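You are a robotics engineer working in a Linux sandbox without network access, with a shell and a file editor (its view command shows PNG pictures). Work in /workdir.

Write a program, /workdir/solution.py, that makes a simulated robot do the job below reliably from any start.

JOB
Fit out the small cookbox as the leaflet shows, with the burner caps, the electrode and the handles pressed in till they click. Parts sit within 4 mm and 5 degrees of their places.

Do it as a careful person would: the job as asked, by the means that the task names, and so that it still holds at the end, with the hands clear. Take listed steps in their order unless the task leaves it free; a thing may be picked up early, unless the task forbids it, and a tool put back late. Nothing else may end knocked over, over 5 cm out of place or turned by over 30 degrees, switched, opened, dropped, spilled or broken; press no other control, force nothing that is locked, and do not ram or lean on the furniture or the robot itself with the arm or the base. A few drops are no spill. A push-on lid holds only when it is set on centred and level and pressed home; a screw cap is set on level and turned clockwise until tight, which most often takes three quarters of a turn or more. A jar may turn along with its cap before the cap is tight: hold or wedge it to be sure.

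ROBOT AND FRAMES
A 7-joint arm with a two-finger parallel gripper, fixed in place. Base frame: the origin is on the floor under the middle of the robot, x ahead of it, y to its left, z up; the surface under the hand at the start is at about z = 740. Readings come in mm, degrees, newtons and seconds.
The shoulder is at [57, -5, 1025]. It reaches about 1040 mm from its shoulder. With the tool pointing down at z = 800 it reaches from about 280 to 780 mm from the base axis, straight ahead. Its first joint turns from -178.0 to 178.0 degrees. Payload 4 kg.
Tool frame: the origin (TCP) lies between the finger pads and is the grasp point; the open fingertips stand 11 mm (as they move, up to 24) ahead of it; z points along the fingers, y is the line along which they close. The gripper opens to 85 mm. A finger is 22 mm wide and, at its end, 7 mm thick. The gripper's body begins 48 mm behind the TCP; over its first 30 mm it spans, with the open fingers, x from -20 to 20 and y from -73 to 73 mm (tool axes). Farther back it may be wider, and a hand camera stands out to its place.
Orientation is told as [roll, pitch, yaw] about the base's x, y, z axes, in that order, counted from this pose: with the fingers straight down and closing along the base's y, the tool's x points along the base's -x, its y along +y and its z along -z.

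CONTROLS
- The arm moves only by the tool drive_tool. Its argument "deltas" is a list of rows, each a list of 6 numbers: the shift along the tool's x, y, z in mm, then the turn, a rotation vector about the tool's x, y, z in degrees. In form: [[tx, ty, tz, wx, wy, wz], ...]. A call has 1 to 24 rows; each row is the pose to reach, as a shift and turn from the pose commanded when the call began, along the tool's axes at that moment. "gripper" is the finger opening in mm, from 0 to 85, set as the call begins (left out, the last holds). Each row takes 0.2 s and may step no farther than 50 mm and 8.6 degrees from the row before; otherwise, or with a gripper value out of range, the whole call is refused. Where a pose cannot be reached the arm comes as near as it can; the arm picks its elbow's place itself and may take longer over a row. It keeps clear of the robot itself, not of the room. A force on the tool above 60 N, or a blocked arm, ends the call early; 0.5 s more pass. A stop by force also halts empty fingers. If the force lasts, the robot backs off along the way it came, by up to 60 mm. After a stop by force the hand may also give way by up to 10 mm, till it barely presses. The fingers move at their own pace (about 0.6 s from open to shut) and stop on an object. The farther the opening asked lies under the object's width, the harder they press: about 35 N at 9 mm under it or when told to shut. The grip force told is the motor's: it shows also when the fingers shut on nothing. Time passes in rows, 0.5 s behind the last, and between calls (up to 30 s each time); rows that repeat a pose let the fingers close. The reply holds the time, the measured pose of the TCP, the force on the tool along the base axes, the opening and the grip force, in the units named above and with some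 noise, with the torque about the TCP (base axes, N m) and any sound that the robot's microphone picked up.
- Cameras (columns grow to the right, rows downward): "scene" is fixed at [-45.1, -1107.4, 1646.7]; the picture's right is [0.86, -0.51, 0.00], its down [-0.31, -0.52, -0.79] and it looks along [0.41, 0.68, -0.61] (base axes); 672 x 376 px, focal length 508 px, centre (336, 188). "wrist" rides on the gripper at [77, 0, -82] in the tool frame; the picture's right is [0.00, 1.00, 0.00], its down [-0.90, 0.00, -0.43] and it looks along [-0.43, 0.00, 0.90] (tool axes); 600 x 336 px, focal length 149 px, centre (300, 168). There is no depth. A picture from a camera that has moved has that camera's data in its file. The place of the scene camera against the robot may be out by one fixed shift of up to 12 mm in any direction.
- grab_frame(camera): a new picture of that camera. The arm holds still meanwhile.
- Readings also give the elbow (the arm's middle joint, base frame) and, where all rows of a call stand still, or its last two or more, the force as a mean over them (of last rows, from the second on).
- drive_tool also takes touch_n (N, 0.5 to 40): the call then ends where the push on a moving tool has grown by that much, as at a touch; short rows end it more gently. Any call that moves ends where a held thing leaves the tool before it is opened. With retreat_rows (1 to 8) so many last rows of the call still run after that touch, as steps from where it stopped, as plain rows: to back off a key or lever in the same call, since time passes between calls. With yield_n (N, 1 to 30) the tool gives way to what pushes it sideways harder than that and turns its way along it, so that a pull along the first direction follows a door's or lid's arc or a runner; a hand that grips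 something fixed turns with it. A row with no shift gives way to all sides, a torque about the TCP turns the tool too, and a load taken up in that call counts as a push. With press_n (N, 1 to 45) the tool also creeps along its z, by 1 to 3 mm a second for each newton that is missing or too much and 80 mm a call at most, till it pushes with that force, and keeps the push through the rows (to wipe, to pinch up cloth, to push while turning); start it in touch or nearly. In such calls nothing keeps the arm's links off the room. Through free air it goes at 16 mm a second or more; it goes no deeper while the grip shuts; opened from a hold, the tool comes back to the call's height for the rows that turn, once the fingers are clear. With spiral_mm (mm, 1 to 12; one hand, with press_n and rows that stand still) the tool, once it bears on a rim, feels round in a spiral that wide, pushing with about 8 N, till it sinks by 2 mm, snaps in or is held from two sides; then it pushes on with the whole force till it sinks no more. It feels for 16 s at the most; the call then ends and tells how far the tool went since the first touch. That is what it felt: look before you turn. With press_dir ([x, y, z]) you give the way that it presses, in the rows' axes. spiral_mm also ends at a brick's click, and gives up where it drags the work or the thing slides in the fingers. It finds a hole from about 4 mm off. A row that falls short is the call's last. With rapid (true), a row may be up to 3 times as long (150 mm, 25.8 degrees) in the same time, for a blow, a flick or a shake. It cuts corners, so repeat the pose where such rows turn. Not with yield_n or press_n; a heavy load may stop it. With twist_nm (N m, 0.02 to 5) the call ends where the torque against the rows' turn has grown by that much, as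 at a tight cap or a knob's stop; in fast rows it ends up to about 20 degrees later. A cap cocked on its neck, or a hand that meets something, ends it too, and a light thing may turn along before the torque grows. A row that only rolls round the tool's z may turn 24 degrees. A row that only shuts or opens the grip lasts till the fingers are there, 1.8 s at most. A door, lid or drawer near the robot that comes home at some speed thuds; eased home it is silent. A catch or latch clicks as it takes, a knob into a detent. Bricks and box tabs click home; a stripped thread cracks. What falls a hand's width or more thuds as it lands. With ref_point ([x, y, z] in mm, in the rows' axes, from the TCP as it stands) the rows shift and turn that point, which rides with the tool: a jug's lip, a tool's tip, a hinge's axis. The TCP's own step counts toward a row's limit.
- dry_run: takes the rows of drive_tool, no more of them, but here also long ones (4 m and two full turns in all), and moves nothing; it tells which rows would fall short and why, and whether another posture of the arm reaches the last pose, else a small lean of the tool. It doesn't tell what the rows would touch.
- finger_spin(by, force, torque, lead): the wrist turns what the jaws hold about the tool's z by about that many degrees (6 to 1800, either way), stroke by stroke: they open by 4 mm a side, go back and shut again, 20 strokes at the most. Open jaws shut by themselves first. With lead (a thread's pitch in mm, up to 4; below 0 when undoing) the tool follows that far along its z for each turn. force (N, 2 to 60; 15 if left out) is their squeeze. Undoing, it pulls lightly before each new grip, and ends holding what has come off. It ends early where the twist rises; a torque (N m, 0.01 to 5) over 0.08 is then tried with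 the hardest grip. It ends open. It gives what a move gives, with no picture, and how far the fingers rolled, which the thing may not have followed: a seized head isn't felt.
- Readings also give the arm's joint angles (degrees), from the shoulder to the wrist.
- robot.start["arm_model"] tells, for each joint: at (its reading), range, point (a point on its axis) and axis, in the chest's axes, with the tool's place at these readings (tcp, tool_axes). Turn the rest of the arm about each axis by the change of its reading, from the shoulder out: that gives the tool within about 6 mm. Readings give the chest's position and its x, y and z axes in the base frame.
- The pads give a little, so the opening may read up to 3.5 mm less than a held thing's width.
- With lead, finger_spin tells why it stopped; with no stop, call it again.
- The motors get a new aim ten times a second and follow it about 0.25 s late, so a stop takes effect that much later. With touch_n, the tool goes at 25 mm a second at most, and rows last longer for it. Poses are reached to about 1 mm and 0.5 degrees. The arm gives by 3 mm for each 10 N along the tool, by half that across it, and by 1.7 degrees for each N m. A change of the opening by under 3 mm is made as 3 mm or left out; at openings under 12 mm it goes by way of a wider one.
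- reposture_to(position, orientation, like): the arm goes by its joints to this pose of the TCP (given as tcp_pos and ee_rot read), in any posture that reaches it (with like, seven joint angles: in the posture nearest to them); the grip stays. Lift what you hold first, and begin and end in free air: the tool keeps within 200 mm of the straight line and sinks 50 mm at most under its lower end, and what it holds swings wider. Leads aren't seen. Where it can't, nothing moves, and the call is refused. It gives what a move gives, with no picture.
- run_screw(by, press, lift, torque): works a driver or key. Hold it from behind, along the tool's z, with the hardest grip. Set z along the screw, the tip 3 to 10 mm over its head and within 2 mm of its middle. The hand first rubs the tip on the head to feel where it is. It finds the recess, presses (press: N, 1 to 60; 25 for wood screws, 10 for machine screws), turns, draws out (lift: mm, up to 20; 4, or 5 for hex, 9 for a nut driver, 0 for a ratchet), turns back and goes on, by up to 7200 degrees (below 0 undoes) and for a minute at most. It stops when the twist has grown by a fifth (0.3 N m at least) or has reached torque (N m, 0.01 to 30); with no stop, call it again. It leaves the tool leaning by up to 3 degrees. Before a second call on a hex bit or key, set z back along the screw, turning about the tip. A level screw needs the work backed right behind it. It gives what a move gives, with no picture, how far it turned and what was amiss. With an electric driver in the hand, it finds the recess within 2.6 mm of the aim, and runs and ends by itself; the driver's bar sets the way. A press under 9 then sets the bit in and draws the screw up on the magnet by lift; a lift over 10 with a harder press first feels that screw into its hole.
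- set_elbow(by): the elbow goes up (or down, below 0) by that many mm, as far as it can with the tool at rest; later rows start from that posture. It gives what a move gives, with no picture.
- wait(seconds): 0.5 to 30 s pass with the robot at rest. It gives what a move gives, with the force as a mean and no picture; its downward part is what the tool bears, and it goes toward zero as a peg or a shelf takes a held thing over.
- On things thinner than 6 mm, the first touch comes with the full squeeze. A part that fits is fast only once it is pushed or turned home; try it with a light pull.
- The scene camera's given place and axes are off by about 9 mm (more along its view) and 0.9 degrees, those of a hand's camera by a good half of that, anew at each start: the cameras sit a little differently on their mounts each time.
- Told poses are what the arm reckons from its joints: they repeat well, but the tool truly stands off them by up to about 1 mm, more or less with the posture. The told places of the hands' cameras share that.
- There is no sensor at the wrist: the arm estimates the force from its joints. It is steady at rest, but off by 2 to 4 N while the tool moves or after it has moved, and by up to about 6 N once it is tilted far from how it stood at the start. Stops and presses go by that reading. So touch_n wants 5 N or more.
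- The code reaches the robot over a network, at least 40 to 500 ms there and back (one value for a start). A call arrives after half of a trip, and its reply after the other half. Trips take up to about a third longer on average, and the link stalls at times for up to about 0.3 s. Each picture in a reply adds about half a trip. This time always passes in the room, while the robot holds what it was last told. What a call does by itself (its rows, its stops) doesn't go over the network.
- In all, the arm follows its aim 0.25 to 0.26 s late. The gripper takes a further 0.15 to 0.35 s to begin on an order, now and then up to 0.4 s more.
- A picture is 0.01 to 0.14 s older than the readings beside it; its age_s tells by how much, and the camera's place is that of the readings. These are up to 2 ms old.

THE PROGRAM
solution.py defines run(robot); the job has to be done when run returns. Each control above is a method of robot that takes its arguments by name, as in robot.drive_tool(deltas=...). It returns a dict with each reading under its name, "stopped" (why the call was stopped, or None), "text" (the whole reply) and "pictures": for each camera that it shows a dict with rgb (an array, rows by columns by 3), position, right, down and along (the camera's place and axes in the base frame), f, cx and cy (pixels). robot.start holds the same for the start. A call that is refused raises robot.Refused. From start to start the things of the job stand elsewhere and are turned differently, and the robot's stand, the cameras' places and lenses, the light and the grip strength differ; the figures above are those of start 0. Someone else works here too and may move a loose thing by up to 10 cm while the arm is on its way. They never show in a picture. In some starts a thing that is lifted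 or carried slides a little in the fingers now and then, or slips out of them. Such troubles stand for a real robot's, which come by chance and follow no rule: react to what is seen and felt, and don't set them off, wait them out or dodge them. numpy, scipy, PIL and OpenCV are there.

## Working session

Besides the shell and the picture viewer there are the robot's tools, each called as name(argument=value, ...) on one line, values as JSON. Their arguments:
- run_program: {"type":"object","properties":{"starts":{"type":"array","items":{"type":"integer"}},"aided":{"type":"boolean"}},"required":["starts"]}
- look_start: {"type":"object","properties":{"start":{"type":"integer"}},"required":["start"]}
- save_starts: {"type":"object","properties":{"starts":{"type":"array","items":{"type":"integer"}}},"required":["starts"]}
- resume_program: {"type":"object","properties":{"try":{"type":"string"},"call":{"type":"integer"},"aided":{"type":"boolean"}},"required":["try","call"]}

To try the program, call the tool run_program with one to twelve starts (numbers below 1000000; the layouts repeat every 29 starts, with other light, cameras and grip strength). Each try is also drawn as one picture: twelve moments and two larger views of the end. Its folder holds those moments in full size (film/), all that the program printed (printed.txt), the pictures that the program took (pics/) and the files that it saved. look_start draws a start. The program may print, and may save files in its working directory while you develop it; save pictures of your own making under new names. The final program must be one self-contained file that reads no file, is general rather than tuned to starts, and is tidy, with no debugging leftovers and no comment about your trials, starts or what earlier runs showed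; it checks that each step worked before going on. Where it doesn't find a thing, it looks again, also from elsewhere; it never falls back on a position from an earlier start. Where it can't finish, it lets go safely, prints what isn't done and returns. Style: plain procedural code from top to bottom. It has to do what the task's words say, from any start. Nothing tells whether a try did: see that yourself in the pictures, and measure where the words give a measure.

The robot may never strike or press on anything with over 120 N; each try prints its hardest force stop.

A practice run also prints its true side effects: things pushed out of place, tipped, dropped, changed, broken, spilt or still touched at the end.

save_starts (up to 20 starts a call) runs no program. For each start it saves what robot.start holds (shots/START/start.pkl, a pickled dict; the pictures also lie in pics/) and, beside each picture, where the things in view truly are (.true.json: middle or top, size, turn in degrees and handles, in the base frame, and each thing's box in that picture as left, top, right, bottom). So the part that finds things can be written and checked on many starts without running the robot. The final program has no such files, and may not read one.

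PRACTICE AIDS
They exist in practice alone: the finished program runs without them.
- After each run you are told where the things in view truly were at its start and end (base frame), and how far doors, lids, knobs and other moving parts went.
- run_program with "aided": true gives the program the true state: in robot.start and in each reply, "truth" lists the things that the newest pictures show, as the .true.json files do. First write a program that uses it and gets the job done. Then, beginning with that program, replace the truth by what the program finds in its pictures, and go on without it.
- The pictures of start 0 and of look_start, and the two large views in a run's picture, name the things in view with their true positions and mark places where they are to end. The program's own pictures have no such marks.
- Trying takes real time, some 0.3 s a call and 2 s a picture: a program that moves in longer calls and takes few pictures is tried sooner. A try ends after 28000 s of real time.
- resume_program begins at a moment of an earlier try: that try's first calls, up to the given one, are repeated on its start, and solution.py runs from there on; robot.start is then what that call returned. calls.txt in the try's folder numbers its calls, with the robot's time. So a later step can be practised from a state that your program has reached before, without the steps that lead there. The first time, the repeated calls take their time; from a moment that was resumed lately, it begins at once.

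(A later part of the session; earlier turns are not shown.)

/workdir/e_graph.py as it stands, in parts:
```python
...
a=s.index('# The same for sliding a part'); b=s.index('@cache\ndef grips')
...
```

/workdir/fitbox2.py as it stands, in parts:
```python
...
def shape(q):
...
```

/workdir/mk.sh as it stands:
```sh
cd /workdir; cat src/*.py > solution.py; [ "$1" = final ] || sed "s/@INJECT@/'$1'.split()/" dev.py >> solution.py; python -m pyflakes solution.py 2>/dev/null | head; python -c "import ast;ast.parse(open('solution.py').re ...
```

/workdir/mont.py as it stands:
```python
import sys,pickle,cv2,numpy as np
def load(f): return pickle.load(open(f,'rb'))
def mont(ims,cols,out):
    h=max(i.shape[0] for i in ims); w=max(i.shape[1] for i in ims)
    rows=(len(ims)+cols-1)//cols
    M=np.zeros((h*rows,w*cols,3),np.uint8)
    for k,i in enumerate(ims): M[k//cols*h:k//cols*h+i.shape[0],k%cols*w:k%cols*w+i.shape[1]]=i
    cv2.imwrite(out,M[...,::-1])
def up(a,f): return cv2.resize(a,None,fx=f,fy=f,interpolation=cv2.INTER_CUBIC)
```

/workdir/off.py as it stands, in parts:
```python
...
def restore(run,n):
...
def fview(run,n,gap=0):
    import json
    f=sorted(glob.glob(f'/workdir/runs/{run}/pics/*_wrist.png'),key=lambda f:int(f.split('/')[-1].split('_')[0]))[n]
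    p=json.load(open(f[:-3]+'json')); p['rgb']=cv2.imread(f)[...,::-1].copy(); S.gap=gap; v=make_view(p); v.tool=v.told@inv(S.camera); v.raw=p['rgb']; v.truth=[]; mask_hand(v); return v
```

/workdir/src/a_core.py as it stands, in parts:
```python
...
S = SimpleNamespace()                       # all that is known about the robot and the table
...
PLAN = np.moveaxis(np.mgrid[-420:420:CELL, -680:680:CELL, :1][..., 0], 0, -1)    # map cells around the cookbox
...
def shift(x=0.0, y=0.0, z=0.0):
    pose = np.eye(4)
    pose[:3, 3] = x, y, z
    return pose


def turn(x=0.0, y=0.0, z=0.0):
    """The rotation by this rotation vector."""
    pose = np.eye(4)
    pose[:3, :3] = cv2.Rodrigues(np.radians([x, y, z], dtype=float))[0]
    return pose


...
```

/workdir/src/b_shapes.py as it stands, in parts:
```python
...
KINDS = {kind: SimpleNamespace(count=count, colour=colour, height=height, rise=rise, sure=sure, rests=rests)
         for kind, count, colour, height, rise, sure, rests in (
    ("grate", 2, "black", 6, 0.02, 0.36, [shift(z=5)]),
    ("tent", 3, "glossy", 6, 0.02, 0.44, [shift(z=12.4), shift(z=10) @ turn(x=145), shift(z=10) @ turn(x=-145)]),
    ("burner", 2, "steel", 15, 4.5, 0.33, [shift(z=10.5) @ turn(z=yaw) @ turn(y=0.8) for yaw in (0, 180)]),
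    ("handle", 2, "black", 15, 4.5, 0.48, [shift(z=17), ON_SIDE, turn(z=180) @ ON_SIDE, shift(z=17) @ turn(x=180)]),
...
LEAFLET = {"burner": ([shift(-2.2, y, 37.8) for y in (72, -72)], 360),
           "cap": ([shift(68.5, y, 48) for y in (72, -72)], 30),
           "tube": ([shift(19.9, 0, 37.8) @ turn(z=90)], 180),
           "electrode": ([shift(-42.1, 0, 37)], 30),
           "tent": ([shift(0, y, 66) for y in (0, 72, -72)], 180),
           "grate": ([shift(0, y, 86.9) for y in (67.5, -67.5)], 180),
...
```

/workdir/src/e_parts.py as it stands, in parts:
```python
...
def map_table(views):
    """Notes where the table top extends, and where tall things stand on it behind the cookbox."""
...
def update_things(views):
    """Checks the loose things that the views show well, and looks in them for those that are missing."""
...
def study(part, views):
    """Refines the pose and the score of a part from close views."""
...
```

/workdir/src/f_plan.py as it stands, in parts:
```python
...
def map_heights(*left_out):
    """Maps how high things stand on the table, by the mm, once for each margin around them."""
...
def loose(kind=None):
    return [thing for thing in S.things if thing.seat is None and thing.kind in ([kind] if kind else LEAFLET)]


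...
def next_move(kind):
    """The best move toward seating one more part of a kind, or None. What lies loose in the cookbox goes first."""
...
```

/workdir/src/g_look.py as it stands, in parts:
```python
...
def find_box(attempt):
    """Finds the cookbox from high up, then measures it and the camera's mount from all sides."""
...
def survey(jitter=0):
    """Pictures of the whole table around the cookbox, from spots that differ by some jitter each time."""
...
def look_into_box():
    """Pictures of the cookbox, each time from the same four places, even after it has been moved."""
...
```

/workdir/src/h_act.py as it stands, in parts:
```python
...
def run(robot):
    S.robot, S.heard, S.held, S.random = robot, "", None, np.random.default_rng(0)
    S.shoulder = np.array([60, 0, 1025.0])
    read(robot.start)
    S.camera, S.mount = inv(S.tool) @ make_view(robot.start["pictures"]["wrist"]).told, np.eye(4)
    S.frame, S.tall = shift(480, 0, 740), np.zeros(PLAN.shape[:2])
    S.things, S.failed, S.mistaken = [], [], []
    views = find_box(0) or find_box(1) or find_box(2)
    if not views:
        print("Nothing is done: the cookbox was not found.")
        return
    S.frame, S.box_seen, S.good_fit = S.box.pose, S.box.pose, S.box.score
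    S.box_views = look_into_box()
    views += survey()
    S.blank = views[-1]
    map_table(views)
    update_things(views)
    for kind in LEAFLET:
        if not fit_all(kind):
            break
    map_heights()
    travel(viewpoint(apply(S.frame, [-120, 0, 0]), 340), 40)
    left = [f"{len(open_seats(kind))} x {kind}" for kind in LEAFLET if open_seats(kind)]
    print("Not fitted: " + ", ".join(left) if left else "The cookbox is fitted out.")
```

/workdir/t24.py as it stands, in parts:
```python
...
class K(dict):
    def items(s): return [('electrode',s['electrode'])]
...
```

```bash
cd /workdir && sed -i 's|S.shoulder = np.array(\[60, 0, 1025.0\])|S.shoulder = np.add(robot.start["chest position"], [60, 0, 0])|' src/h_act.py && grep -n "S.shoulder =" src/*.py && bash mk.sh final && cp solution.py old/final_v2.py && rm -rf old/src_v2 && cp -r src old/src_v2
```

```text
src/h_act.py:304:    S.shoulder = np.add(robot.start["chest position"], [60, 0, 0])
1947 solution.py
```

run_program(starts=[122,123,124,125,126,127,128,129,130,131,132,133])

```text
start 122: the program ran to its end; ended at 953 s after 527 calls; force stops 0; side effects: none; picture: runs/037_start122/film.png
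truly, at the start (base frame, mm): short burner middle [399.0, 269.0, 759.0], turned 180.0 degrees; small grate middle [456.0, -415.0, 745.0], turned 4.0 degrees; short burner middle [453.0, 269.0, 759.0], turned 180.0 degrees; small grate middle [682.0, -328.0, 745.0], turned -94.0 degrees; short heat tent middle [540.0, 278.0, 752.0], turned -5.0 degrees; short heat tent middle [774.0, 194.0, 752.0], turned -179.0 degrees; short heat tent middle [658.0, 249.0, 752.0], turned -160.0 degrees; crossover tube middle [482.0, 55.0, 747.0], turned -84.0 degrees; burner cap middle [483.0, -79.0, 749.0], turned 165.0 degrees; burner cap middle [437.0, 27.0, 749.0], turned -20.0 degrees; carry handle middle [396.0, 19.0, 763.0], turned 0.0 degrees; carry handle middle [489.0, -271.0, 757.0], turned 94.0 degrees; spark electrode middle [444.0, 120.0, 760.0], turned -36.0 degrees; small cookbox middle [619.0, -59.0, 786.0], turned -90.0 degrees
truly, at the end (base frame, mm): small grate middle [620.0, -126.0, 827.0], turned -90.0 degrees; small grate middle [620.0, 9.0, 827.0], turned -90.0 degrees; short heat tent middle [619.0, 14.0, 806.0], turned -90.0 degrees; short heat tent middle [618.0, -131.0, 806.0], turned 90.0 degrees; short heat tent middle [619.0, -59.0, 806.0], turned -90.0 degrees; crossover tube middle [639.0, -59.0, 778.0], turned 90.0 degrees; carry handle middle [619.0, 96.0, 823.0], turned -90.0 degrees; carry handle middle [619.0, -214.0, 823.0], turned 90.0 degrees; small cookbox middle [619.0, -59.0, 786.0], turned -90.0 degrees
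The tent slipped out of the fingers.
The grate slipped out of the fingers.
The cookbox is fitted out.

start 123: the program ran to its end; ended at 816 s after 518 calls; force stops 0; side effects: none; picture: runs/037_start123/film.png
truly, at the start (base frame, mm): short burner middle [426.0, 271.0, 756.0], turned -169.0 degrees; small grate middle [511.0, -299.0, 745.0], turned 0.0 degrees; short burner middle [471.0, 490.0, 752.0], turned 31.0 degrees; small grate middle [729.0, -274.0, 745.0], turned -32.0 degrees; short heat tent middle [592.0, 370.0, 752.0], turned 1.0 degrees; short heat tent middle [690.0, 411.0, 752.0], turned -6.0 degrees; short heat tent middle [787.0, 372.0, 752.0], turned 15.0 degrees; crossover tube middle [413.0, -58.0, 747.0], turned 92.0 degrees; burner cap middle [646.0, 257.0, 749.0], turned -28.0 degrees; burner cap middle [472.0, -170.0, 749.0], turned -104.0 degrees; carry handle middle [515.0, 176.0, 757.0], turned -156.0 degrees; carry handle middle [446.0, -40.0, 763.0], turned 0.0 degrees; spark electrode middle [401.0, 381.0, 760.0], turned -72.0 degrees; small cookbox middle [669.0, 41.0, 786.0], turned -90.0 degrees
truly, at the end (base frame, mm): small grate middle [669.0, -26.0, 827.0], turned 90.0 degrees; small grate middle [669.0, 109.0, 827.0], turned -90.0 degrees; short heat tent middle [669.0, -31.0, 806.0], turned -90.0 degrees; short heat tent middle [670.0, 41.0, 806.0], turned -90.0 degrees; short heat tent middle [670.0, 113.0, 806.0], turned -90.0 degrees; crossover tube middle [689.0, 41.0, 778.0], turned -90.0 degrees; carry handle middle [669.0, 196.0, 823.0], turned -90.0 degrees; carry handle middle [669.0, -114.0, 823.0], turned 90.0 degrees; small cookbox middle [669.0, 41.0, 786.0],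 turned -90.0 degrees
The cookbox is fitted out.

start 124: the program ran to its end; ended at 1078 s after 536 calls; force stops 0; side effects: none; picture: runs/037_start124/film.png
truly, at the start (base frame, mm): short burner middle [363.0, 270.0, 750.0], turned 0.0 degrees; small grate middle [485.0, -465.0, 745.0], turned 38.0 degrees; short burner middle [453.0, 219.0, 759.0], turned 180.0 degrees; small grate middle [719.0, -449.0, 745.0], turned -175.0 degrees; short heat tent middle [517.0, 198.0, 752.0], turned 4.0 degrees; short heat tent middle [742.0, 174.0, 752.0], turned 8.0 degrees; short heat tent middle [605.0, 206.0, 752.0], turned 1.0 degrees; crossover tube middle [479.0, -97.0, 747.0], turned 80.0 degrees; burner cap middle [443.0, 60.0, 749.0], turned -123.0 degrees; carry handle middle [396.0, -31.0, 763.0], turned 0.0 degrees; carry handle middle [396.0, -190.0, 763.0], turned 0.0 degrees; spark electrode middle [352.0, 70.0, 760.0], turned -95.0 degrees; small cookbox middle [619.0, -109.0, 786.0], turned -90.0 degrees
truly, at the end (base frame, mm): small grate middle [620.0, -41.0, 827.0], turned 90.0 degrees; small grate middle [619.0, -176.0, 827.0], turned -90.0 degrees; short heat tent middle [619.0, -109.0, 806.0], turned -90.0 degrees; short heat tent middle [619.0, -181.0, 806.0], turned -90.0 degrees; short heat tent middle [619.0, -37.0, 806.0], turned -90.0 degrees; crossover tube middle [638.0, -108.0, 778.0], turned -90.0 degrees; carry handle middle [619.0, -264.0, 823.0], turned 90.0 degrees; carry handle middle [619.0, 46.0, 823.0], turned 90.0 degrees; small cookbox middle [619.0, -109.0, 786.0], turned -90.0 degrees
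The tent slipped out of the fingers.
The cookbox is fitted out.

start 125: the program ran to its end; ended at 961 s after 485 calls; force stops 0; side effects: none; picture: runs/037_start125/film.png
truly, at the start (base frame, mm): short burner middle [399.0, 369.0, 759.0], turned 180.0 degrees; small grate middle [464.0, -263.0, 745.0], turned 175.0 degrees; short burner middle [453.0, 369.0, 759.0], turned 180.0 degrees; small grate middle [687.0, -315.0, 745.0], turned 150.0 degrees; short heat tent middle [532.0, 394.0, 752.0], turned 0.0 degrees; short heat tent middle [611.0, 366.0, 752.0], turned 0.0 degrees; short heat tent middle [754.0, 338.0, 752.0], turned -75.0 degrees; crossover tube middle [582.0, 233.0, 747.0], turned 3.0 degrees; burner cap middle [454.0, -109.0, 749.0], turned 105.0 degrees; burner cap middle [437.0, 228.0, 749.0], turned 121.0 degrees; carry handle middle [396.0, 119.0, 763.0], turned 0.0 degrees; carry handle middle [396.0, -40.0, 763.0], turned 0.0 degrees; spark electrode middle [449.0, 187.0, 760.0], turned 130.0 degrees; small cookbox middle [619.0, 41.0, 786.0], turned -90.0 degrees
truly, at the end (base frame, mm): short burner middle [617.0, -31.0, 778.0], turned -90.0 degrees; small grate middle [619.0, -27.0, 827.0], turned -90.0 degrees; short burner middle [616.0, 113.0, 778.0], turned -90.0 degrees; small grate middle [619.0, 109.0, 827.0], turned 90.0 degrees; short heat tent middle [620.0, -31.0, 806.0], turned -90.0 degrees; short heat tent middle [619.0, 41.0, 806.0], turned -90.0 degrees; short heat tent middle [619.0, 113.0, 806.0], turned -90.0 degrees; crossover tube middle [640.0, 41.0, 778.0], turned 90.0 degrees; carry handle middle [619.0, 196.0, 823.0], turned -90.0 degrees; carry handle middle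 [619.0, -114.0, 823.0], turned 90.0 degrees; small cookbox middle [619.0, 41.0, 786.0], turned -90.0 degrees
The cookbox is fitted out.

start 126: the program ran to its end; ended at 962 s after 597 calls; force stops 0; side effects: none; picture: runs/037_start126/film.png
truly, at the start (base frame, mm): short burner middle [349.0, 319.0, 759.0], turned 180.0 degrees; small grate middle [407.0, -373.0, 745.0], turned 170.0 degrees; short burner middle [403.0, 319.0, 759.0], turned 180.0 degrees; small grate middle [637.0, -327.0, 745.0], turned -3.0 degrees; short heat tent middle [490.0, 338.0, 752.0], turned -1.0 degrees; short heat tent middle [588.0, 305.0, 752.0], turned 3.0 degrees; short heat tent middle [690.0, 298.0, 752.0], turned -18.0 degrees; crossover tube middle [308.0, -62.0, 747.0], turned -83.0 degrees; burner cap middle [431.0, 34.0, 749.0], turned -2.0 degrees; burner cap middle [433.0, -232.0, 749.0], turned -131.0 degrees; carry handle middle [302.0, 239.0, 757.0], turned -1.0 degrees; carry handle middle [392.0, -38.0, 760.0], turned 132.0 degrees; spark electrode middle [422.0, 161.0, 760.0], turned -10.0 degrees; small cookbox middle [569.0, -9.0, 786.0], turned -90.0 degrees
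truly, at the end (base frame, mm): small grate middle [569.0, 58.0, 827.0], turned -90.0 degrees; small grate middle [569.0, -77.0, 827.0], turned 90.0 degrees; short heat tent middle [569.0, -81.0, 806.0], turned -90.0 degrees; short heat tent middle [569.0, -9.0, 806.0], turned -90.0 degrees; short heat tent middle [569.0, 63.0, 806.0], turned -90.0 degrees; crossover tube middle [590.0, -9.0, 778.0], turned -90.0 degrees; carry handle middle [569.0, 146.0, 823.0], turned -90.0 degrees; carry handle middle [569.0, -164.0, 823.0], turned 90.0 degrees; small cookbox middle [569.0, -9.0, 786.0], turned -90.0 degrees
The grate slipped out of the fingers.
The cookbox is fitted out.

start 127: the program ran to its end; ended at 1494 s after 748 calls; force stops 0; side effects: none; picture: runs/037_start127/film.png
truly, at the start (base frame, mm): short burner middle [449.0, 269.0, 759.0], turned 180.0 degrees; small grate middle [480.0, -384.0, 745.0], turned -3.0 degrees; short burner middle [503.0, 269.0, 759.0], turned 180.0 degrees; small grate middle [718.0, -396.0, 745.0], turned -25.0 degrees; short heat tent middle [587.0, 314.0, 752.0], turned 0.0 degrees; short heat tent middle [671.0, 298.0, 752.0], turned 4.0 degrees; short heat tent middle [799.0, 359.0, 752.0], turned 135.0 degrees; crossover tube middle [511.0, 91.0, 747.0], turned -76.0 degrees; burner cap middle [713.0, 152.0, 749.0], turned 23.0 degrees; burner cap middle [505.0, -249.0, 749.0], turned 136.0 degrees; carry handle middle [518.0, -7.0, 750.0], turned 7.0 degrees; carry handle middle [408.0, -184.0, 757.0], turned 7.0 degrees; spark electrode middle [415.0, -1.0, 760.0], turned 73.0 degrees; small cookbox middle [669.0, -59.0, 786.0], turned -90.0 degrees
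truly, at the end (base frame, mm): short burner middle [667.0, -131.0, 778.0], turned -90.0 degrees; small grate middle [670.0, 8.0, 827.0], turned 90.0 degrees; small grate middle [670.0, -127.0, 827.0], turned 90.0 degrees; short heat tent middle [669.0, 13.0, 806.0], turned -90.0 degrees; short heat tent middle [670.0, -59.0, 806.0], turned -90.0 degrees; short heat tent middle [670.0, -131.0, 806.0], turned 90.0 degrees; crossover tube middle [689.0, -59.0, 778.0], turned 90.0 degrees; carry handle middle [669.0, 96.0, 823.0], turned -90.0 degrees; carry handle middle [669.0, -214.0, 823.0], turned -91.0 degrees; small cookbox middle [669.0, -59.0, 786.0], turned -90.0 degrees
The tube slipped out of the fingers.
The tube slipped out of the fingers.
The handle slipped out of the fingers.
The cookbox is fitted out.

start 128: the program ran to its end; ended at 826 s after 414 calls; force stops 0; side effects: none; picture: runs/037_start128/film.png
truly, at the start (base frame, mm): short burner middle [399.0, 219.0, 759.0], turned 180.0 degrees; small grate middle [475.0, -484.0, 745.0], turned -6.0 degrees; short burner middle [453.0, 219.0, 759.0], turned 180.0 degrees; small grate middle [697.0, -451.0, 745.0], turned 179.0 degrees; short heat tent middle [519.0, 264.0, 752.0], turned 5.0 degrees; short heat tent middle [617.0, 217.0, 752.0], turned 17.0 degrees; short heat tent middle [739.0, 304.0, 752.0], turned -7.0 degrees; crossover tube middle [460.0, -197.0, 747.0], turned -94.0 degrees; burner cap middle [476.0, 27.0, 749.0], turned -7.0 degrees; burner cap middle [475.0, -48.0, 749.0], turned -66.0 degrees; carry handle middle [396.0, -31.0, 763.0], turned 0.0 degrees; carry handle middle [419.0, -307.0, 757.0], turned -101.0 degrees; spark electrode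 middle [440.0, 81.0, 760.0], turned 179.0 degrees
truly, at the end (base frame, mm): short burner middle [617.0, -183.0, 778.0], turned -90.0 degrees; small grate middle [475.0, -484.0, 745.0], turned -6.0 degrees; short burner middle [616.0, -39.0, 778.0], turned -90.0 degrees; small grate middle [697.0, -451.0, 745.0], turned 179.0 degrees; short heat tent middle [618.0, -39.0, 806.0], turned -90.0 degrees; short heat tent middle [736.0, 50.0, 750.0], turned 80.0 degrees; short heat tent middle [618.0, -112.0, 806.0], turned -90.0 degrees; crossover tube middle [638.0, -110.0, 778.0], turned -90.0 degrees; burner cap middle [688.0, -183.0, 788.0], turned -82.0 degrees; carry handle middle [396.0, -31.0, 763.0], turned 0.0 degrees; carry handle middle [419.0, -307.0, 757.0], turned -101.0 degrees; small cookbox middle [618.0, -112.0, 786.0], turned -90.0 degrees
The tent slipped out of the fingers.
Not fitted: 1 x tent, 2 x grate, 2 x handle

start 129: the program ran to its end; ended at 950 s after 601 calls; force stops 0; side effects: none; picture: runs/037_start129/film.png
truly, at the start (base frame, mm): short burner middle [472.0, -92.0, 759.0], turned 135.0 degrees; small grate middle [55.0, -581.0, 745.0], turned -45.0 degrees; short burner middle [510.0, -130.0, 759.0], turned 135.0 degrees; small grate middle [222.0, -775.0, 745.0], turned 111.0 degrees; short heat tent middle [560.0, -183.0, 752.0], turned -55.0 degrees; short heat tent middle [661.0, -252.0, 752.0], turned -45.0 degrees; short heat tent middle [737.0, -320.0, 752.0], turned -28.0 degrees; crossover tube middle [367.0, -305.0, 747.0], turned -127.0 degrees; burner cap middle [294.0, -319.0, 749.0], turned -140.0 degrees; burner cap middle [7.0, -493.0, 749.0], turned 115.0 degrees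; carry handle middle [293.0, -267.0, 763.0], turned -45.0 degrees; carry handle middle [216.0, -440.0, 750.0], turned 83.0 degrees; spark electrode middle [155.0, -479.0, 760.0], turned 26.0 degrees
truly, at the end (base frame, mm): small grate middle [444.0, -431.0, 827.0], turned 45.0 degrees; small grate middle [349.0, -528.0, 827.0], turned -135.0 degrees; short heat tent middle [447.0, -428.0, 806.0], turned -135.0 degrees; short heat tent middle [396.0, -479.0, 806.0], turned -135.0 degrees; short heat tent middle [345.0, -530.0, 806.0], turned -135.0 degrees; crossover tube middle [411.0, -493.0, 778.0], turned -135.0 degrees; carry handle middle [287.0, -589.0, 823.0], turned 45.0 degrees; carry handle middle [506.0, -370.0, 823.0], turned 45.0 degrees; small cookbox middle [396.0, -479.0, 786.0], turned -135.0 degrees
The handle slipped out of the fingers.
The cookbox is fitted out.

start 130: the program ran to its end; ended at 797 s after 514 calls; force stops 0; side effects: none; picture: runs/037_start130/film.png
truly, at the start (base frame, mm): short burner middle [298.0, 323.0, 759.0], turned 1.0 degrees; small grate middle [351.0, -285.0, 745.0], turned 7.0 degrees; short burner middle [353.0, 369.0, 759.0], turned 180.0 degrees; small grate middle [521.0, -290.0, 745.0], turned 2.0 degrees; short heat tent middle [441.0, 465.0, 752.0], turned 6.0 degrees; short heat tent middle [526.0, 383.0, 752.0], turned 1.0 degrees; short heat tent middle [653.0, 456.0, 752.0], turned -166.0 degrees; crossover tube middle [368.0, 127.0, 747.0], turned -109.0 degrees; burner cap middle [364.0, -7.0, 749.0], turned 130.0 degrees; burner cap middle [428.0, 294.0, 749.0], turned -33.0 degrees; carry handle middle [253.0, 114.0, 757.0], turned 175.0 degrees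; carry handle middle [296.0, -40.0, 763.0], turned 0.0 degrees; spark electrode middle [553.0, 248.0, 760.0], turned -10.0 degrees; small cookbox middle [519.0, 41.0, 786.0], turned -90.0 degrees; cookbox leaflet middle [764.0, 63.0, 873.0], turned -84.0 degrees
truly, at the end (base frame, mm): small grate middle [520.0, -26.0, 827.0], turned 90.0 degrees; small grate middle [520.0, 109.0, 827.0], turned -90.0 degrees; short heat tent middle [519.0, -30.0, 806.0], turned -90.0 degrees; short heat tent middle [519.0, 41.0, 806.0], turned -90.0 degrees; short heat tent middle [520.0, 113.0, 806.0], turned 90.0 degrees; crossover tube middle [540.0, 41.0, 778.0], turned -90.0 degrees; carry handle middle [519.0, -114.0, 823.0], turned 90.0 degrees; carry handle middle [519.0, 196.0, 823.0], turned 90.0 degrees; small cookbox middle [519.0, 41.0, 786.0], turned -90.0 degrees; cookbox leaflet middle [764.0, 63.0, 873.0], turned -84.0 degrees
The tent slipped out of the fingers.
The grate slipped out of the fingers.
The cookbox is fitted out.

start 131: the program ran to its end; ended at 738 s after 480 calls; force stops 0; side effects: none; picture: runs/037_start131/film.png
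truly, at the start (base frame, mm): short burner middle [92.0, 401.0, 759.0], turned -135.0 degrees; small grate middle [681.0, -113.0, 745.0], turned 39.0 degrees; short burner middle [49.0, 535.0, 752.0], turned 49.0 degrees; small grate middle [816.0, 157.0, 745.0], turned 43.0 degrees; short heat tent middle [205.0, 499.0, 752.0], turned 44.0 degrees; short heat tent middle [277.0, 541.0, 752.0], turned 48.0 degrees; short heat tent middle [375.0, 648.0, 752.0], turned 135.0 degrees; crossover tube middle [213.0, 338.0, 747.0], turned -162.0 degrees; burner cap middle [331.0, 266.0, 749.0], turned -24.0 degrees; burner cap middle [599.0, 67.0, 749.0], turned 131.0 degrees; carry handle middle [258.0, 179.0, 757.0], turned -139.0 degrees; carry handle middle [357.0, 210.0, 759.0], turned 112.0 degrees; spark electrode middle [410.0, 157.0, 760.0], turned -161.0 degrees; small cookbox middle [479.0, 325.0, 786.0], turned -45.0 degrees
truly, at the end (base frame, mm): short burner middle [427.0, 375.0, 778.0], turned -45.0 degrees; small grate middle [431.0, 373.0, 827.0], turned 135.0 degrees; small grate middle [527.0, 279.0, 827.0], turned 135.0 degrees; short heat tent middle [428.0, 377.0, 806.0], turned -45.0 degrees; short heat tent middle [530.0, 275.0, 806.0], turned -45.0 degrees; short heat tent middle [479.0, 326.0, 806.0], turned 135.0 degrees; crossover tube middle [493.0, 339.0, 778.0], turned 135.0 degrees; carry handle middle [589.0, 216.0, 823.0], turned 135.0 degrees; carry handle middle [370.0, 435.0, 823.0], turned 135.0 degrees; small cookbox middle [479.0, 325.0, 786.0], turned -45.0 degrees
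The grate slipped out of the fingers.
The cookbox is fitted out.

start 132: the program ran to its end; ended at 815 s after 489 calls; force stops 0; side effects: none; picture: runs/037_start132/film.png
truly, at the start (base frame, mm): short burner middle [449.0, 269.0, 759.0], turned 180.0 degrees; small grate middle [479.0, -399.0, 745.0], turned -1.0 degrees; short burner middle [503.0, 269.0, 759.0], turned 180.0 degrees; small grate middle [692.0, -351.0, 745.0], turned 64.0 degrees; short heat tent middle [585.0, 238.0, 752.0], turned 170.0 degrees; short heat tent middle [750.0, 222.0, 752.0], turned 5.0 degrees; short heat tent middle [825.0, 205.0, 752.0], turned 3.0 degrees; crossover tube middle [494.0, 77.0, 747.0], turned -110.0 degrees; burner cap middle [515.0, -231.0, 749.0], turned -91.0 degrees; burner cap middle [509.0, -131.0, 749.0], turned -110.0 degrees; carry handle middle [673.0, 241.0, 757.0], turned 155.0 degrees; carry handle middle [446.0, -140.0, 763.0], turned 0.0 degrees; spark electrode middle [532.0, 454.0, 760.0], turned 102.0 degrees
truly, at the end (base frame, mm): short burner middle [666.0, -131.0, 778.0], turned -90.0 degrees; small grate middle [669.0, 8.0, 827.0], turned 90.0 degrees; short burner middle [667.0, 14.0, 778.0], turned -90.0 degrees; small grate middle [669.0, -127.0, 827.0], turned 90.0 degrees; short heat tent middle [669.0, 13.0, 806.0], turned 90.0 degrees; short heat tent middle [669.0, -59.0, 806.0], turned -90.0 degrees; short heat tent middle [669.0, -131.0, 806.0], turned -90.0 degrees; crossover tube middle [689.0, -59.0, 778.0], turned 90.0 degrees; carry handle middle [669.0, -214.0, 823.0], turned 90.0 degrees; carry handle middle [669.0, 96.0, 823.0], turned 90.0 degrees; small cookbox middle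 [669.0, -59.0, 786.0], turned -90.0 degrees
The cookbox is fitted out.

start 133: the program ran to its end; ended at 842 s after 490 calls; force stops 0; side effects: none; picture: runs/037_start133/film.png
truly, at the start (base frame, mm): short burner middle [472.0, -92.0, 759.0], turned 135.0 degrees; small grate middle [40.0, -594.0, 745.0], turned -41.0 degrees; short burner middle [510.0, -130.0, 759.0], turned 135.0 degrees; small grate middle [189.0, -795.0, 745.0], turned -140.0 degrees; short heat tent middle [653.0, -197.0, 752.0], turned -46.0 degrees; short heat tent middle [579.0, -345.0, 752.0], turned 51.0 degrees; short heat tent middle [770.0, -290.0, 752.0], turned 163.0 degrees; crossover tube middle [308.0, -327.0, 747.0], turned -135.0 degrees; burner cap middle [214.0, -619.0, 749.0], turned -26.0 degrees; burner cap middle [384.0, -300.0, 749.0], turned 149.0 degrees; carry handle middle [293.0, -267.0, 763.0], turned -45.0 degrees; carry handle middle [448.0, -230.0, 757.0], turned -143.0 degrees; spark electrode middle [351.0, -150.0, 760.0], turned 91.0 degrees; small cookbox middle [396.0, -479.0, 786.0], turned -135.0 degrees
truly, at the end (base frame, mm): small grate middle [444.0, -432.0, 827.0], turned 45.0 degrees; short burner middle [445.0, -426.0, 778.0], turned -135.0 degrees; small grate middle [348.0, -527.0, 827.0], turned -135.0 degrees; short heat tent middle [446.0, -429.0, 806.0], turned -135.0 degrees; short heat tent middle [397.0, -479.0, 806.0], turned 45.0 degrees; short heat tent middle [346.0, -530.0, 806.0], turned -135.0 degrees; crossover tube middle [410.0, -494.0, 778.0], turned -135.0 degrees; carry handle middle [506.0, -370.0, 823.0], turned 45.0 degrees; carry handle middle [287.0, -589.0, 823.0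], turned -135.0 degrees; small cookbox middle [396.0, -479.0, 786.0], turned -135.0 degrees
The cookbox is fitted out.
```

View /workdir/runs/037_start128/film.png

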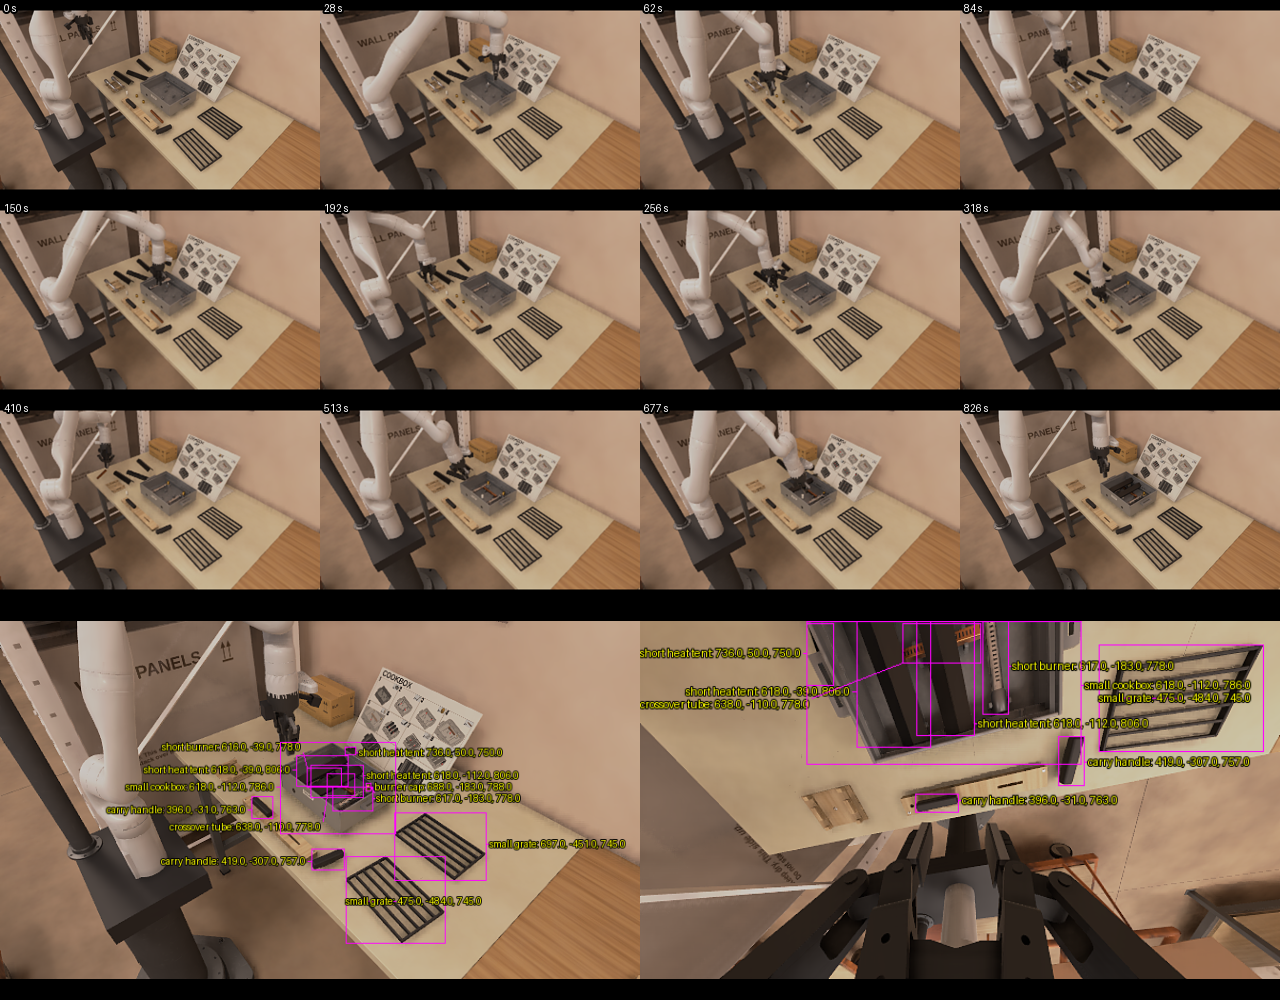

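```bash
cd /workdir && ls runs/037_start128 runs/037_start128/film && ls runs/037_start128/pics | wc -l && cat trk.py && cat u1.py && cat off.py
```

```text
runs/037_start128:
calls.txt
film
film.png
pics
printed.txt
solution.py

runs/037_start128/film:
00_0s.png
01_28s.png
02_62s.png
03_84s.png
04_150s.png
05_192s.png
06_256s.png
07_318s.png
08_410s.png
09_513s.png
10_677s.png
11_826s.png
310
import sys,glob,json,numpy as np
run=sys.argv[1]; t0,t1=float(sys.argv[2]),float(sys.argv[3])
C=[l.split() for l in open(f'runs/{run}/calls.txt')]
G=[(int(c[0]),float(c[1])) for c in C if c[3]=='grab_frame']
last=0; out=[]
for k,(f,(n,t)) in enumerate(zip(sorted(glob.glob(f'runs/{run}/pics/*_wrist.json'),key=lambda f:int(f.split('/')[-1].split('_')[0]))[1:],G)):
    j=json.load(open(f))
    if t0<=t<=t1:
        R=np.c_[j['right'],j['down'],j['along']]@np.array([[0,1,0],[-.9,0,-.43],[-.43,0,.9]])
        p=np.array(j['position'])-R@[77,0,-82]
        out.append('p%d c%d %.0fs %d,%d,%d L%.0f y%.0f'%(k+1,n,t,*p,np.degrees(np.arccos(min(1,-R[2,2]/np.linalg.norm(R[:,2])))),np.degrees(np.arctan2(R[1,0],R[0,0]))))
print(' | '.join(out))
from off import *
restore('025_start121',70)
ims=[]
for n in map(int,sys.argv[2:]):
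    v=fview(sys.argv[1],n); a=np.uint8(255*(v.raw/255)**0.7)[:,100:500].copy(); cv2.putText(a,str(n),(5,20),0,.6,(0,255,0),2); ims.append(a[:260])
mont(ims,4,'v/a.png')
import glob,pickle,time,sys
from mont import load,mont,up
for f_ in sorted(glob.glob('/workdir/src/*.py')): exec(compile(open(f_).read(),f_,'exec'))
np.set_printoptions(suppress=True,precision=2,linewidth=200)
S.shoulder=np.array([60,0,1025.]); S.mount=np.eye(4); S.table=740.
def views_of(D):
    V=[]
    for p in D:
        S.tool=p['tool']; S.gap=p['gap']; v=make_view(p); v.raw=p['rgb']; v.tag=p.get('tag'); mask_hand(v,10); V.append(v)
    return V
def over(v,things,f=2,gain=1.3,crop=None,hand=True):
    a=np.clip(up(v.raw,f)*gain,0,255).astype(np.uint8)
    for t in things:
        i=shown_edges(t,v,[o for o in things if o is not t],False)
        if len(i):
            for x,y in ((project(v,apply(t.pose,t.shape.points[i]))+.5)*f).astype(int): a[y,x]=(0,255,0)
    if hand: a[cv2.morphologyEx(cv2.resize(v.clear,None,fx=f,fy=f),cv2.MORPH_GRADIENT,np.ones((2,2)))>0]=(255,0,255)
    if crop is not None:
        c=((project(v,crop[0])+.5)*f).astype(int); w,h=crop[1:]; x=int(np.clip(c[0]-w//2,0,a.shape[1]-w)); y=int(np.clip(c[1]-h//2,0,a.shape[0]-h)); a=a[y:y+h,x:x+w]
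    return a
RUNS={int(f.split('start')[1].split('/')[0]):f for f in sorted(glob.glob('/workdir/runs/01[12]_start*/views.pkl'))}
RUNS=dict(sorted(RUNS.items()))
BOX=[b for _,b in load('/workdir/boxes.pkl')]
KN={'short burner':'burner','burner cap':'cap','crossover tube':'tube','spark electrode':'electrode','short heat tent':'tent','small grate':'grate','carry handle':'handle','small cookbox':'box'}
def truths(D):
    T={}
    for p in D:
        for t in p['truth']:
            if t['name'] in KN and not any(k[0]==t['name'] and norm(np.subtract(k[1],t['centre']))<4 for k in T): T[t['name'],tuple(t['centre'])]=dict(t,kind=KN[t['name']])
    return list(T.values())
def ready(s):
    D=load(RUNS[s]); S.mount,S.table_colour,B,S.camera=load('/workdir/cal.pkl')[s]; V=views_of(D)
    for v in V: mask_hand(v)
    S.box=make_thing('box',B); S.things=[S.box]; S.table=B[2,3]
    return V,truths(D)
def as_old(v,frame):
    L=inv(frame)@v.told@S.mount
    return dict(rgb=v.raw,position=L[:3,3],right=L[:3,0],down=L[:3,1],along=L[:3,2],f=v.focal,cx=300,cy=168)
def tpose(t):
    return shift(*t['centre'])@turn(z=t['yaw']+{'tube':0}.get(t['kind'],90))
def rview(run,n):
    p=load(f'/workdir/runs/{run}/p{n:03d}.pkl'); f=sorted(glob.glob(f'/workdir/runs/{run}/pics/*_wrist.png'),key=lambda f:int(f.split('/')[-1].split('_')[0]))[n]
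    p['rgb']=cv2.imread(f)[...,::-1].copy(); S.tool=p['tool']; S.gap=p['gap']; v=make_view(p); v.raw=p['rgb']; v.truth=p['truth']; mask_hand(v); return v
def restore(run,n):
    p=load(f'/workdir/runs/{run}/p{n:03d}.pkl'); st=p['state']
    for k in('mount','table_colour','camera','frame','in_hand','failed'): setattr(S,k,st[k])
    S.box=make_thing('box',st['box']); S.good_fit=0.45; S.box_seen=S.box.pose; S.things=[]; S.mistaken=[]; S.random=np.random.default_rng(0)
    for k,po,se,sc in st['things']: t=make_thing(k,po); t.seat=se; t.score=sc; S.things.append(t)
    S.aim=S.tool=p['tool']; S.gap=S.held_gap=p['gap']; S.held=st['held'] and make_thing(st['held'],S.tool@S.in_hand)
    try: z=np.load(f'/workdir/runs/{run}/table.npz'); S.top,S.tall=z['top'],z['tall']; S.inland=2*(cv2.distanceTransform(S.top,cv2.DIST_L2,5)-cv2.distanceTransform(1-S.top,cv2.DIST_L2,5))
    except OSError: pass
    S.reply={'joint angles':[0]*7}
def tposes(v): return [dict(t,kind=KN[t['name']]) for t in v.truth if t['name'] in KN]
def over(v,things,f=2,gain=1.3,crop=None,hand=False):
    a=np.clip(255*(np.clip(up(v.raw,f)/255,0,1))**(1/gain),0,255).astype(np.uint8)
    for t in things:
        i=shown_edges(t,v,[o for o in things if o is not t],False)
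        if len(i):
            P=t.shape.points[i]; A=t.shape.along[i]*0.3
            for p,q in zip(*[((project(v,apply(t.pose,P+s*A))+.5)*f-.5).round().astype(int) for s in(1,-1)]): cv2.line(a,tuple(map(int,p)),tuple(map(int,q)),(0,255,0))
    if crop is not None:
        c=((project(v,crop[0])+.5)*f).astype(int); w,h=crop[1:]; x=int(np.clip(c[0]-w//2,0,a.shape[1]-w)); y=int(np.clip(c[1]-h//2,0,a.shape[0]-h)); a=a[y:y+h,x:x+w]
    return a
def ortho(v,pose,xr,yr,z,res=10,gain=2):
    g=np.moveaxis(np.mgrid[xr[1]:xr[0]:-1/res,yr[1]:yr[0]:-1/res],0,-1); P=np.dstack([g,np.full(g.shape[:2],z)])
    a=np.uint8(255*np.clip(sample(np.float32(v.raw),project(v,apply(pose,P)),cv2.INTER_CUBIC)/255,0,1)**(1/gain))
    for x in range(int(xr[0])//5*5+5,int(xr[1]),5): r=int((xr[1]-x)*res); a[r,:25]=(0,255,0); cv2.putText(a,str(x),(26,r+4),0,.35,(0,255,0))
    for y in range(int(yr[0])//5*5+5,int(yr[1]),5): r=int((yr[1]-y)*res); a[:15,r]=(0,255,0); cv2.putText(a,str(y),(r-8,26),0,.35,(0,255,0))
    return a
def box_sets(run):
    import re
    return [14]+[int(m) for m in re.findall(r' p(\d+) +(?:sits_right|confirm True)',open(f'/workdir/runs/{run}/log.txt').read())]
def fview(run,n,gap=0):
    import json
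    f=sorted(glob.glob(f'/workdir/runs/{run}/pics/*_wrist.png'),key=lambda f:int(f.split('/')[-1].split('_')[0]))[n]
    p=json.load(open(f[:-3]+'json')); p['rgb']=cv2.imread(f)[...,::-1].copy(); S.gap=gap; v=make_view(p); v.tool=v.told@inv(S.camera); v.raw=p['rgb']; v.truth=[]; mask_hand(v); return v
```

```bash
cd /workdir && python trk.py 037_start128 470 830 | fold -w 200
```

```text
p83 c233 476s 440,81,805 L0 y16 | p84 c236 481s 440,81,777 L0 y16 | p85 c240 488s 577,-109,812 L0 y-15 | p86 c251 506s 522,-193,904 L22 y0 | p87 c253 508s 590,-193,938 L8 y0 | p88 c255 511s 589,-22,93
9 L8 y0 | p89 c257 513s 523,-23,906 L22 y0 | p90 c259 518s 536,186,839 L0 y21 | p91 c261 523s 613,113,830 L20 y155 | p92 c263 526s 701,263,840 L0 y157 | p93 c266 531s 616,217,780 L0 y107 | p94 c269 53
6s 579,182,829 L20 y68 | p95 c271 539s 589,123,840 L0 y21 | p96 c273 544s 613,112,831 L20 y155 | p97 c275 550s 612,118,841 L20 y147 | p98 c277 554s 608,117,840 L0 y59 | p99 c279 558s 530,104,840 L0 y-
31 | p100 c282 567s 621,139,779 L0 y106 | p101 c285 572s 620,140,762 L0 y106 | p102 c291 585s 521,-194,905 L22 y-0 | p103 c293 587s 588,-193,939 L8 y-0 | p104 c295 590s 589,-23,940 L8 y-0 | p105 c297 
592s 523,-23,906 L22 y-0 | p106 c299 608s 407,-121,903 L0 y-19 | p107 c301 610s 372,-280,903 L0 y-42 | p108 c303 613s 396,-528,899 L3 y-58 | p109 c305 616s 624,-466,870 L23 y-40 | p110 c307 618s 581,-
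322,902 L1 y-32 | p111 c309 622s 658,133,901 L1 y12 | p112 c311 625s 642,293,893 L8 y27 | p113 c313 628s 403,356,903 L0 y46 | p114 c315 630s 382,221,903 L0 y35 | p115 c317 632s 435,79,903 L0 y12 | p11
6 c319 639s 447,221,841 L0 y30 | p117 c321 642s 532,271,843 L25 y30 | p118 c323 644s 467,322,857 L25 y30 | p119 c326 650s 518,279,780 L0 y94 | p120 c329 655s 519,279,762 L0 y94 | p121 c333 662s 633,-3
8,864 L0 y1 | p122 c341 677s 523,-196,904 L22 y0 | p123 c343 680s 589,-195,940 L8 y0 | p124 c345 683s 587,-27,940 L8 y0 | p125 c347 686s 522,-26,905 L22 y0 | p126 c349 693s 639,258,806 L20 y24 | p127 
c351 696s 715,210,840 L0 y24 | p128 c353 698s 653,350,839 L0 y24 | p129 c356 707s 736,286,782 L10 y83 | p130 c359 711s 737,286,764 L10 y83 | p131 c363 719s 600,-110,866 L10 y0 | p132 c371 733s 522,-19
6,905 L22 y0 | p133 c373 736s 588,-196,940 L8 y0 | p134 c375 738s 587,-26,940 L8 y0 | p135 c377 741s 521,-26,906 L22 y0 | p136 c379 749s 699,133,833 L20 y-86 | p137 c381 752s 741,147,838 L0 y-40 | p13
8 c383 755s 733,76,838 L0 y-85 | p139 c385 761s 700,132,833 L20 y-86 | p140 c387 764s 741,146,838 L0 y-41 | p141 c389 766s 727,58,881 L0 y-41 | p142 c391 773s 730,135,839 L0 y-86 | p143 c393 776s 688,
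143,829 L20 y-129 | p144 c395 780s 740,147,838 L0 y-41 | p145 c397 786s 730,136,839 L0 y-86 | p146 c399 790s 687,143,829 L20 y-129 | p147 c401 794s 741,146,838 L0 y-41 | p148 c403 800s 730,135,839 L0 
y-85 | p149 c405 803s 687,143,830 L20 y-129 | p150 c407 807s 741,147,839 L0 y-41 | p151 c409 814s 700,133,834 L20 y-86 | p152 c411 818s 741,147,840 L0 y-41 | p153 c413 820s 726,58,882 L0 y-41
```

```bash
cd /workdir && python u1.py 037_start128 97 100 101 104 111 136 137 138 141 143 152 153 && sed -n 280,292p runs/037_start128/calls.txt
```

```text
280 565.4 s drive_tool
281 566.5 s drive_tool
282 566.9 s grab_frame
283 569.5 s drive_tool
284 571.1 s drive_tool
285 571.5 s grab_frame
286 574.0 s drive_tool
287 577.9 s drive_tool
288 580.3 s drive_tool
289 581.9 s drive_tool
290 584.5 s drive_tool
291 584.9 s grab_frame
292 586.9 s drive_tool
```

View /workdir/v/a.png

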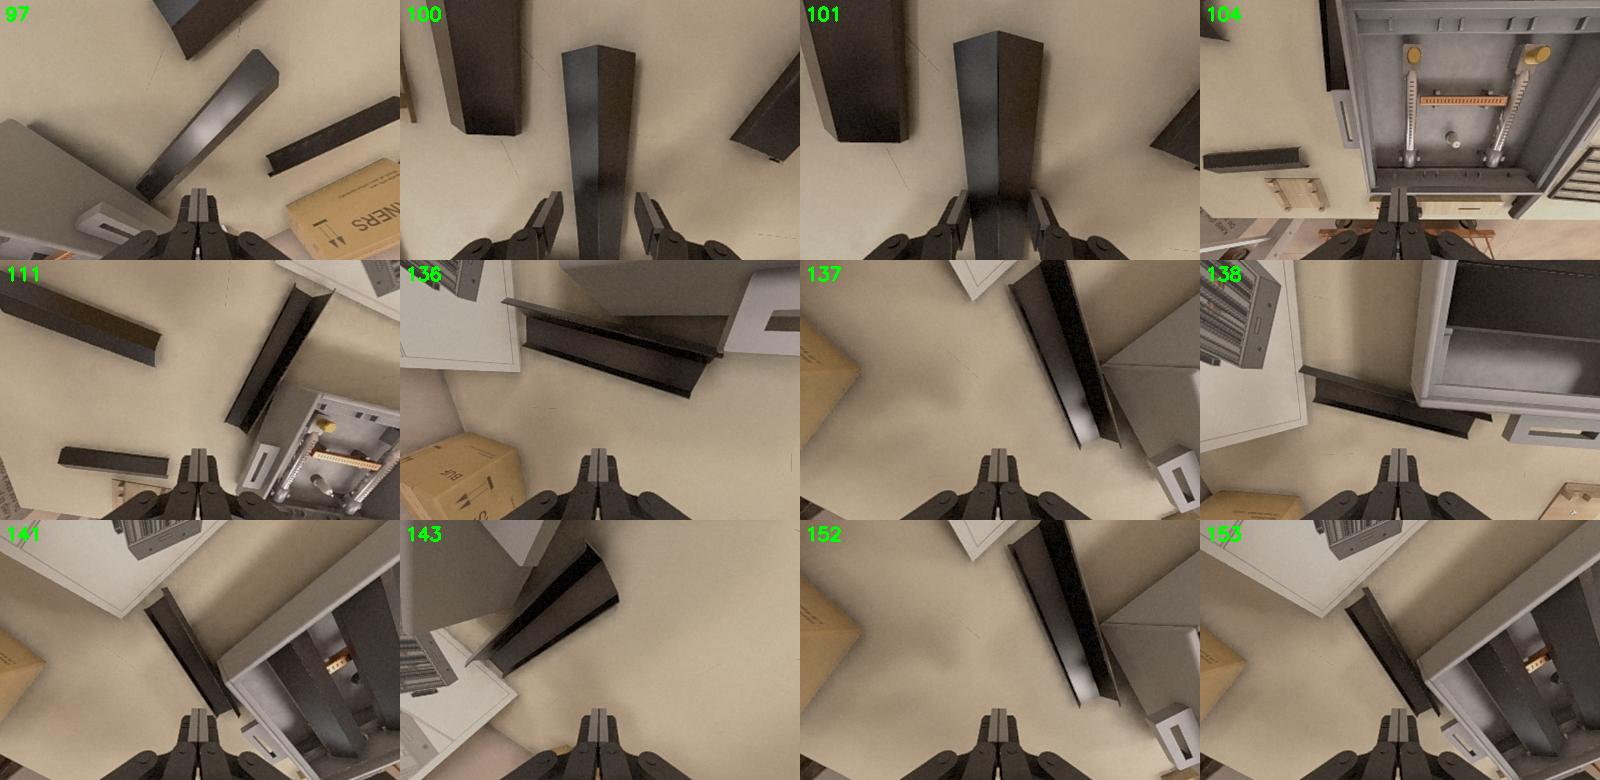

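```bash
cd /workdir && cat > fin.py <<'E'
from off import *
import off
def begin(run):
    """state after find_box + survey of a final-build run"""
    import json
    n=[1]
    S.random=np.random.default_rng(0); S.held=None; S.heard=''
    restore('025_start121',70); S.mount=np.eye(4); S.held=None
    v0=fview(run,0,85); S.tool=S.aim=v0.tool
    def photos(poses,gap):
        out=[fview(run,n[0]+k,gap) for k in range(len(poses))]; n[0]+=len(poses); return out
    off.photos=photos
    S.frame, S.tall = shift(480, 0, 740), np.zeros(PLAN.shape[:2])
    S.things, S.failed, S.mistaken = [], [], []
    views=find_box(0)
    S.frame, S.box_seen, S.good_fit = S.box.pose, S.box.pose, S.box.score
    S.box_views = look_into_box()
    views += survey()
    S.blank = views[-1]
    map_table(views); update_things(views)
    return views
def seat_all(kind,which=None):
    for k,(t,se) in enumerate(zip(loose(kind),LEAFLET[kind][0])):
        if which is None or k in which: t.seat=se; t.pose=S.box.pose@se
E
cat > w1.py <<'E'
from fin import *
run='037_start128'
V=begin(run)
print(S.box.pose[:3,3],S.box.score)
for k in('burner','cap','tube','electrode'): seat_all(k)
seat_all('tent',(0,1))
t=loose('tent')[0]
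t.pose=shift(736,50,740)@turn(z=170)@KINDS['tent'].rests[1]
vs=[fview(run,n) for n in(136,137,138)]
study(t,vs); print(t.pose,t.score)
pickle.dump({k:v for k,v in vars(S).items()},open('w1.pkl','wb'))
map_heights()
h=S.heights[0].reshape(840,-1)
cv2.imwrite('v/a.png',np.uint8(np.clip(np.where(h>-50,80+h*0.7,0),0,255))[::-1,::-1])
print(next_move('tent'))
E
time python w1.py
```

```text
[ 619.28 -108.65  740.25] 0.4667588009723706
[[ -0.99   0.14  -0.1  736.78]
 [  0.17   0.82  -0.55  50.16]
 [  0.01  -0.56  -0.83 751.17]
 [  0.     0.     0.     1.  ]] 1.1980926793086393
None
real	0m48.000s
user	0m48.046s
sys	0m0.916s
```

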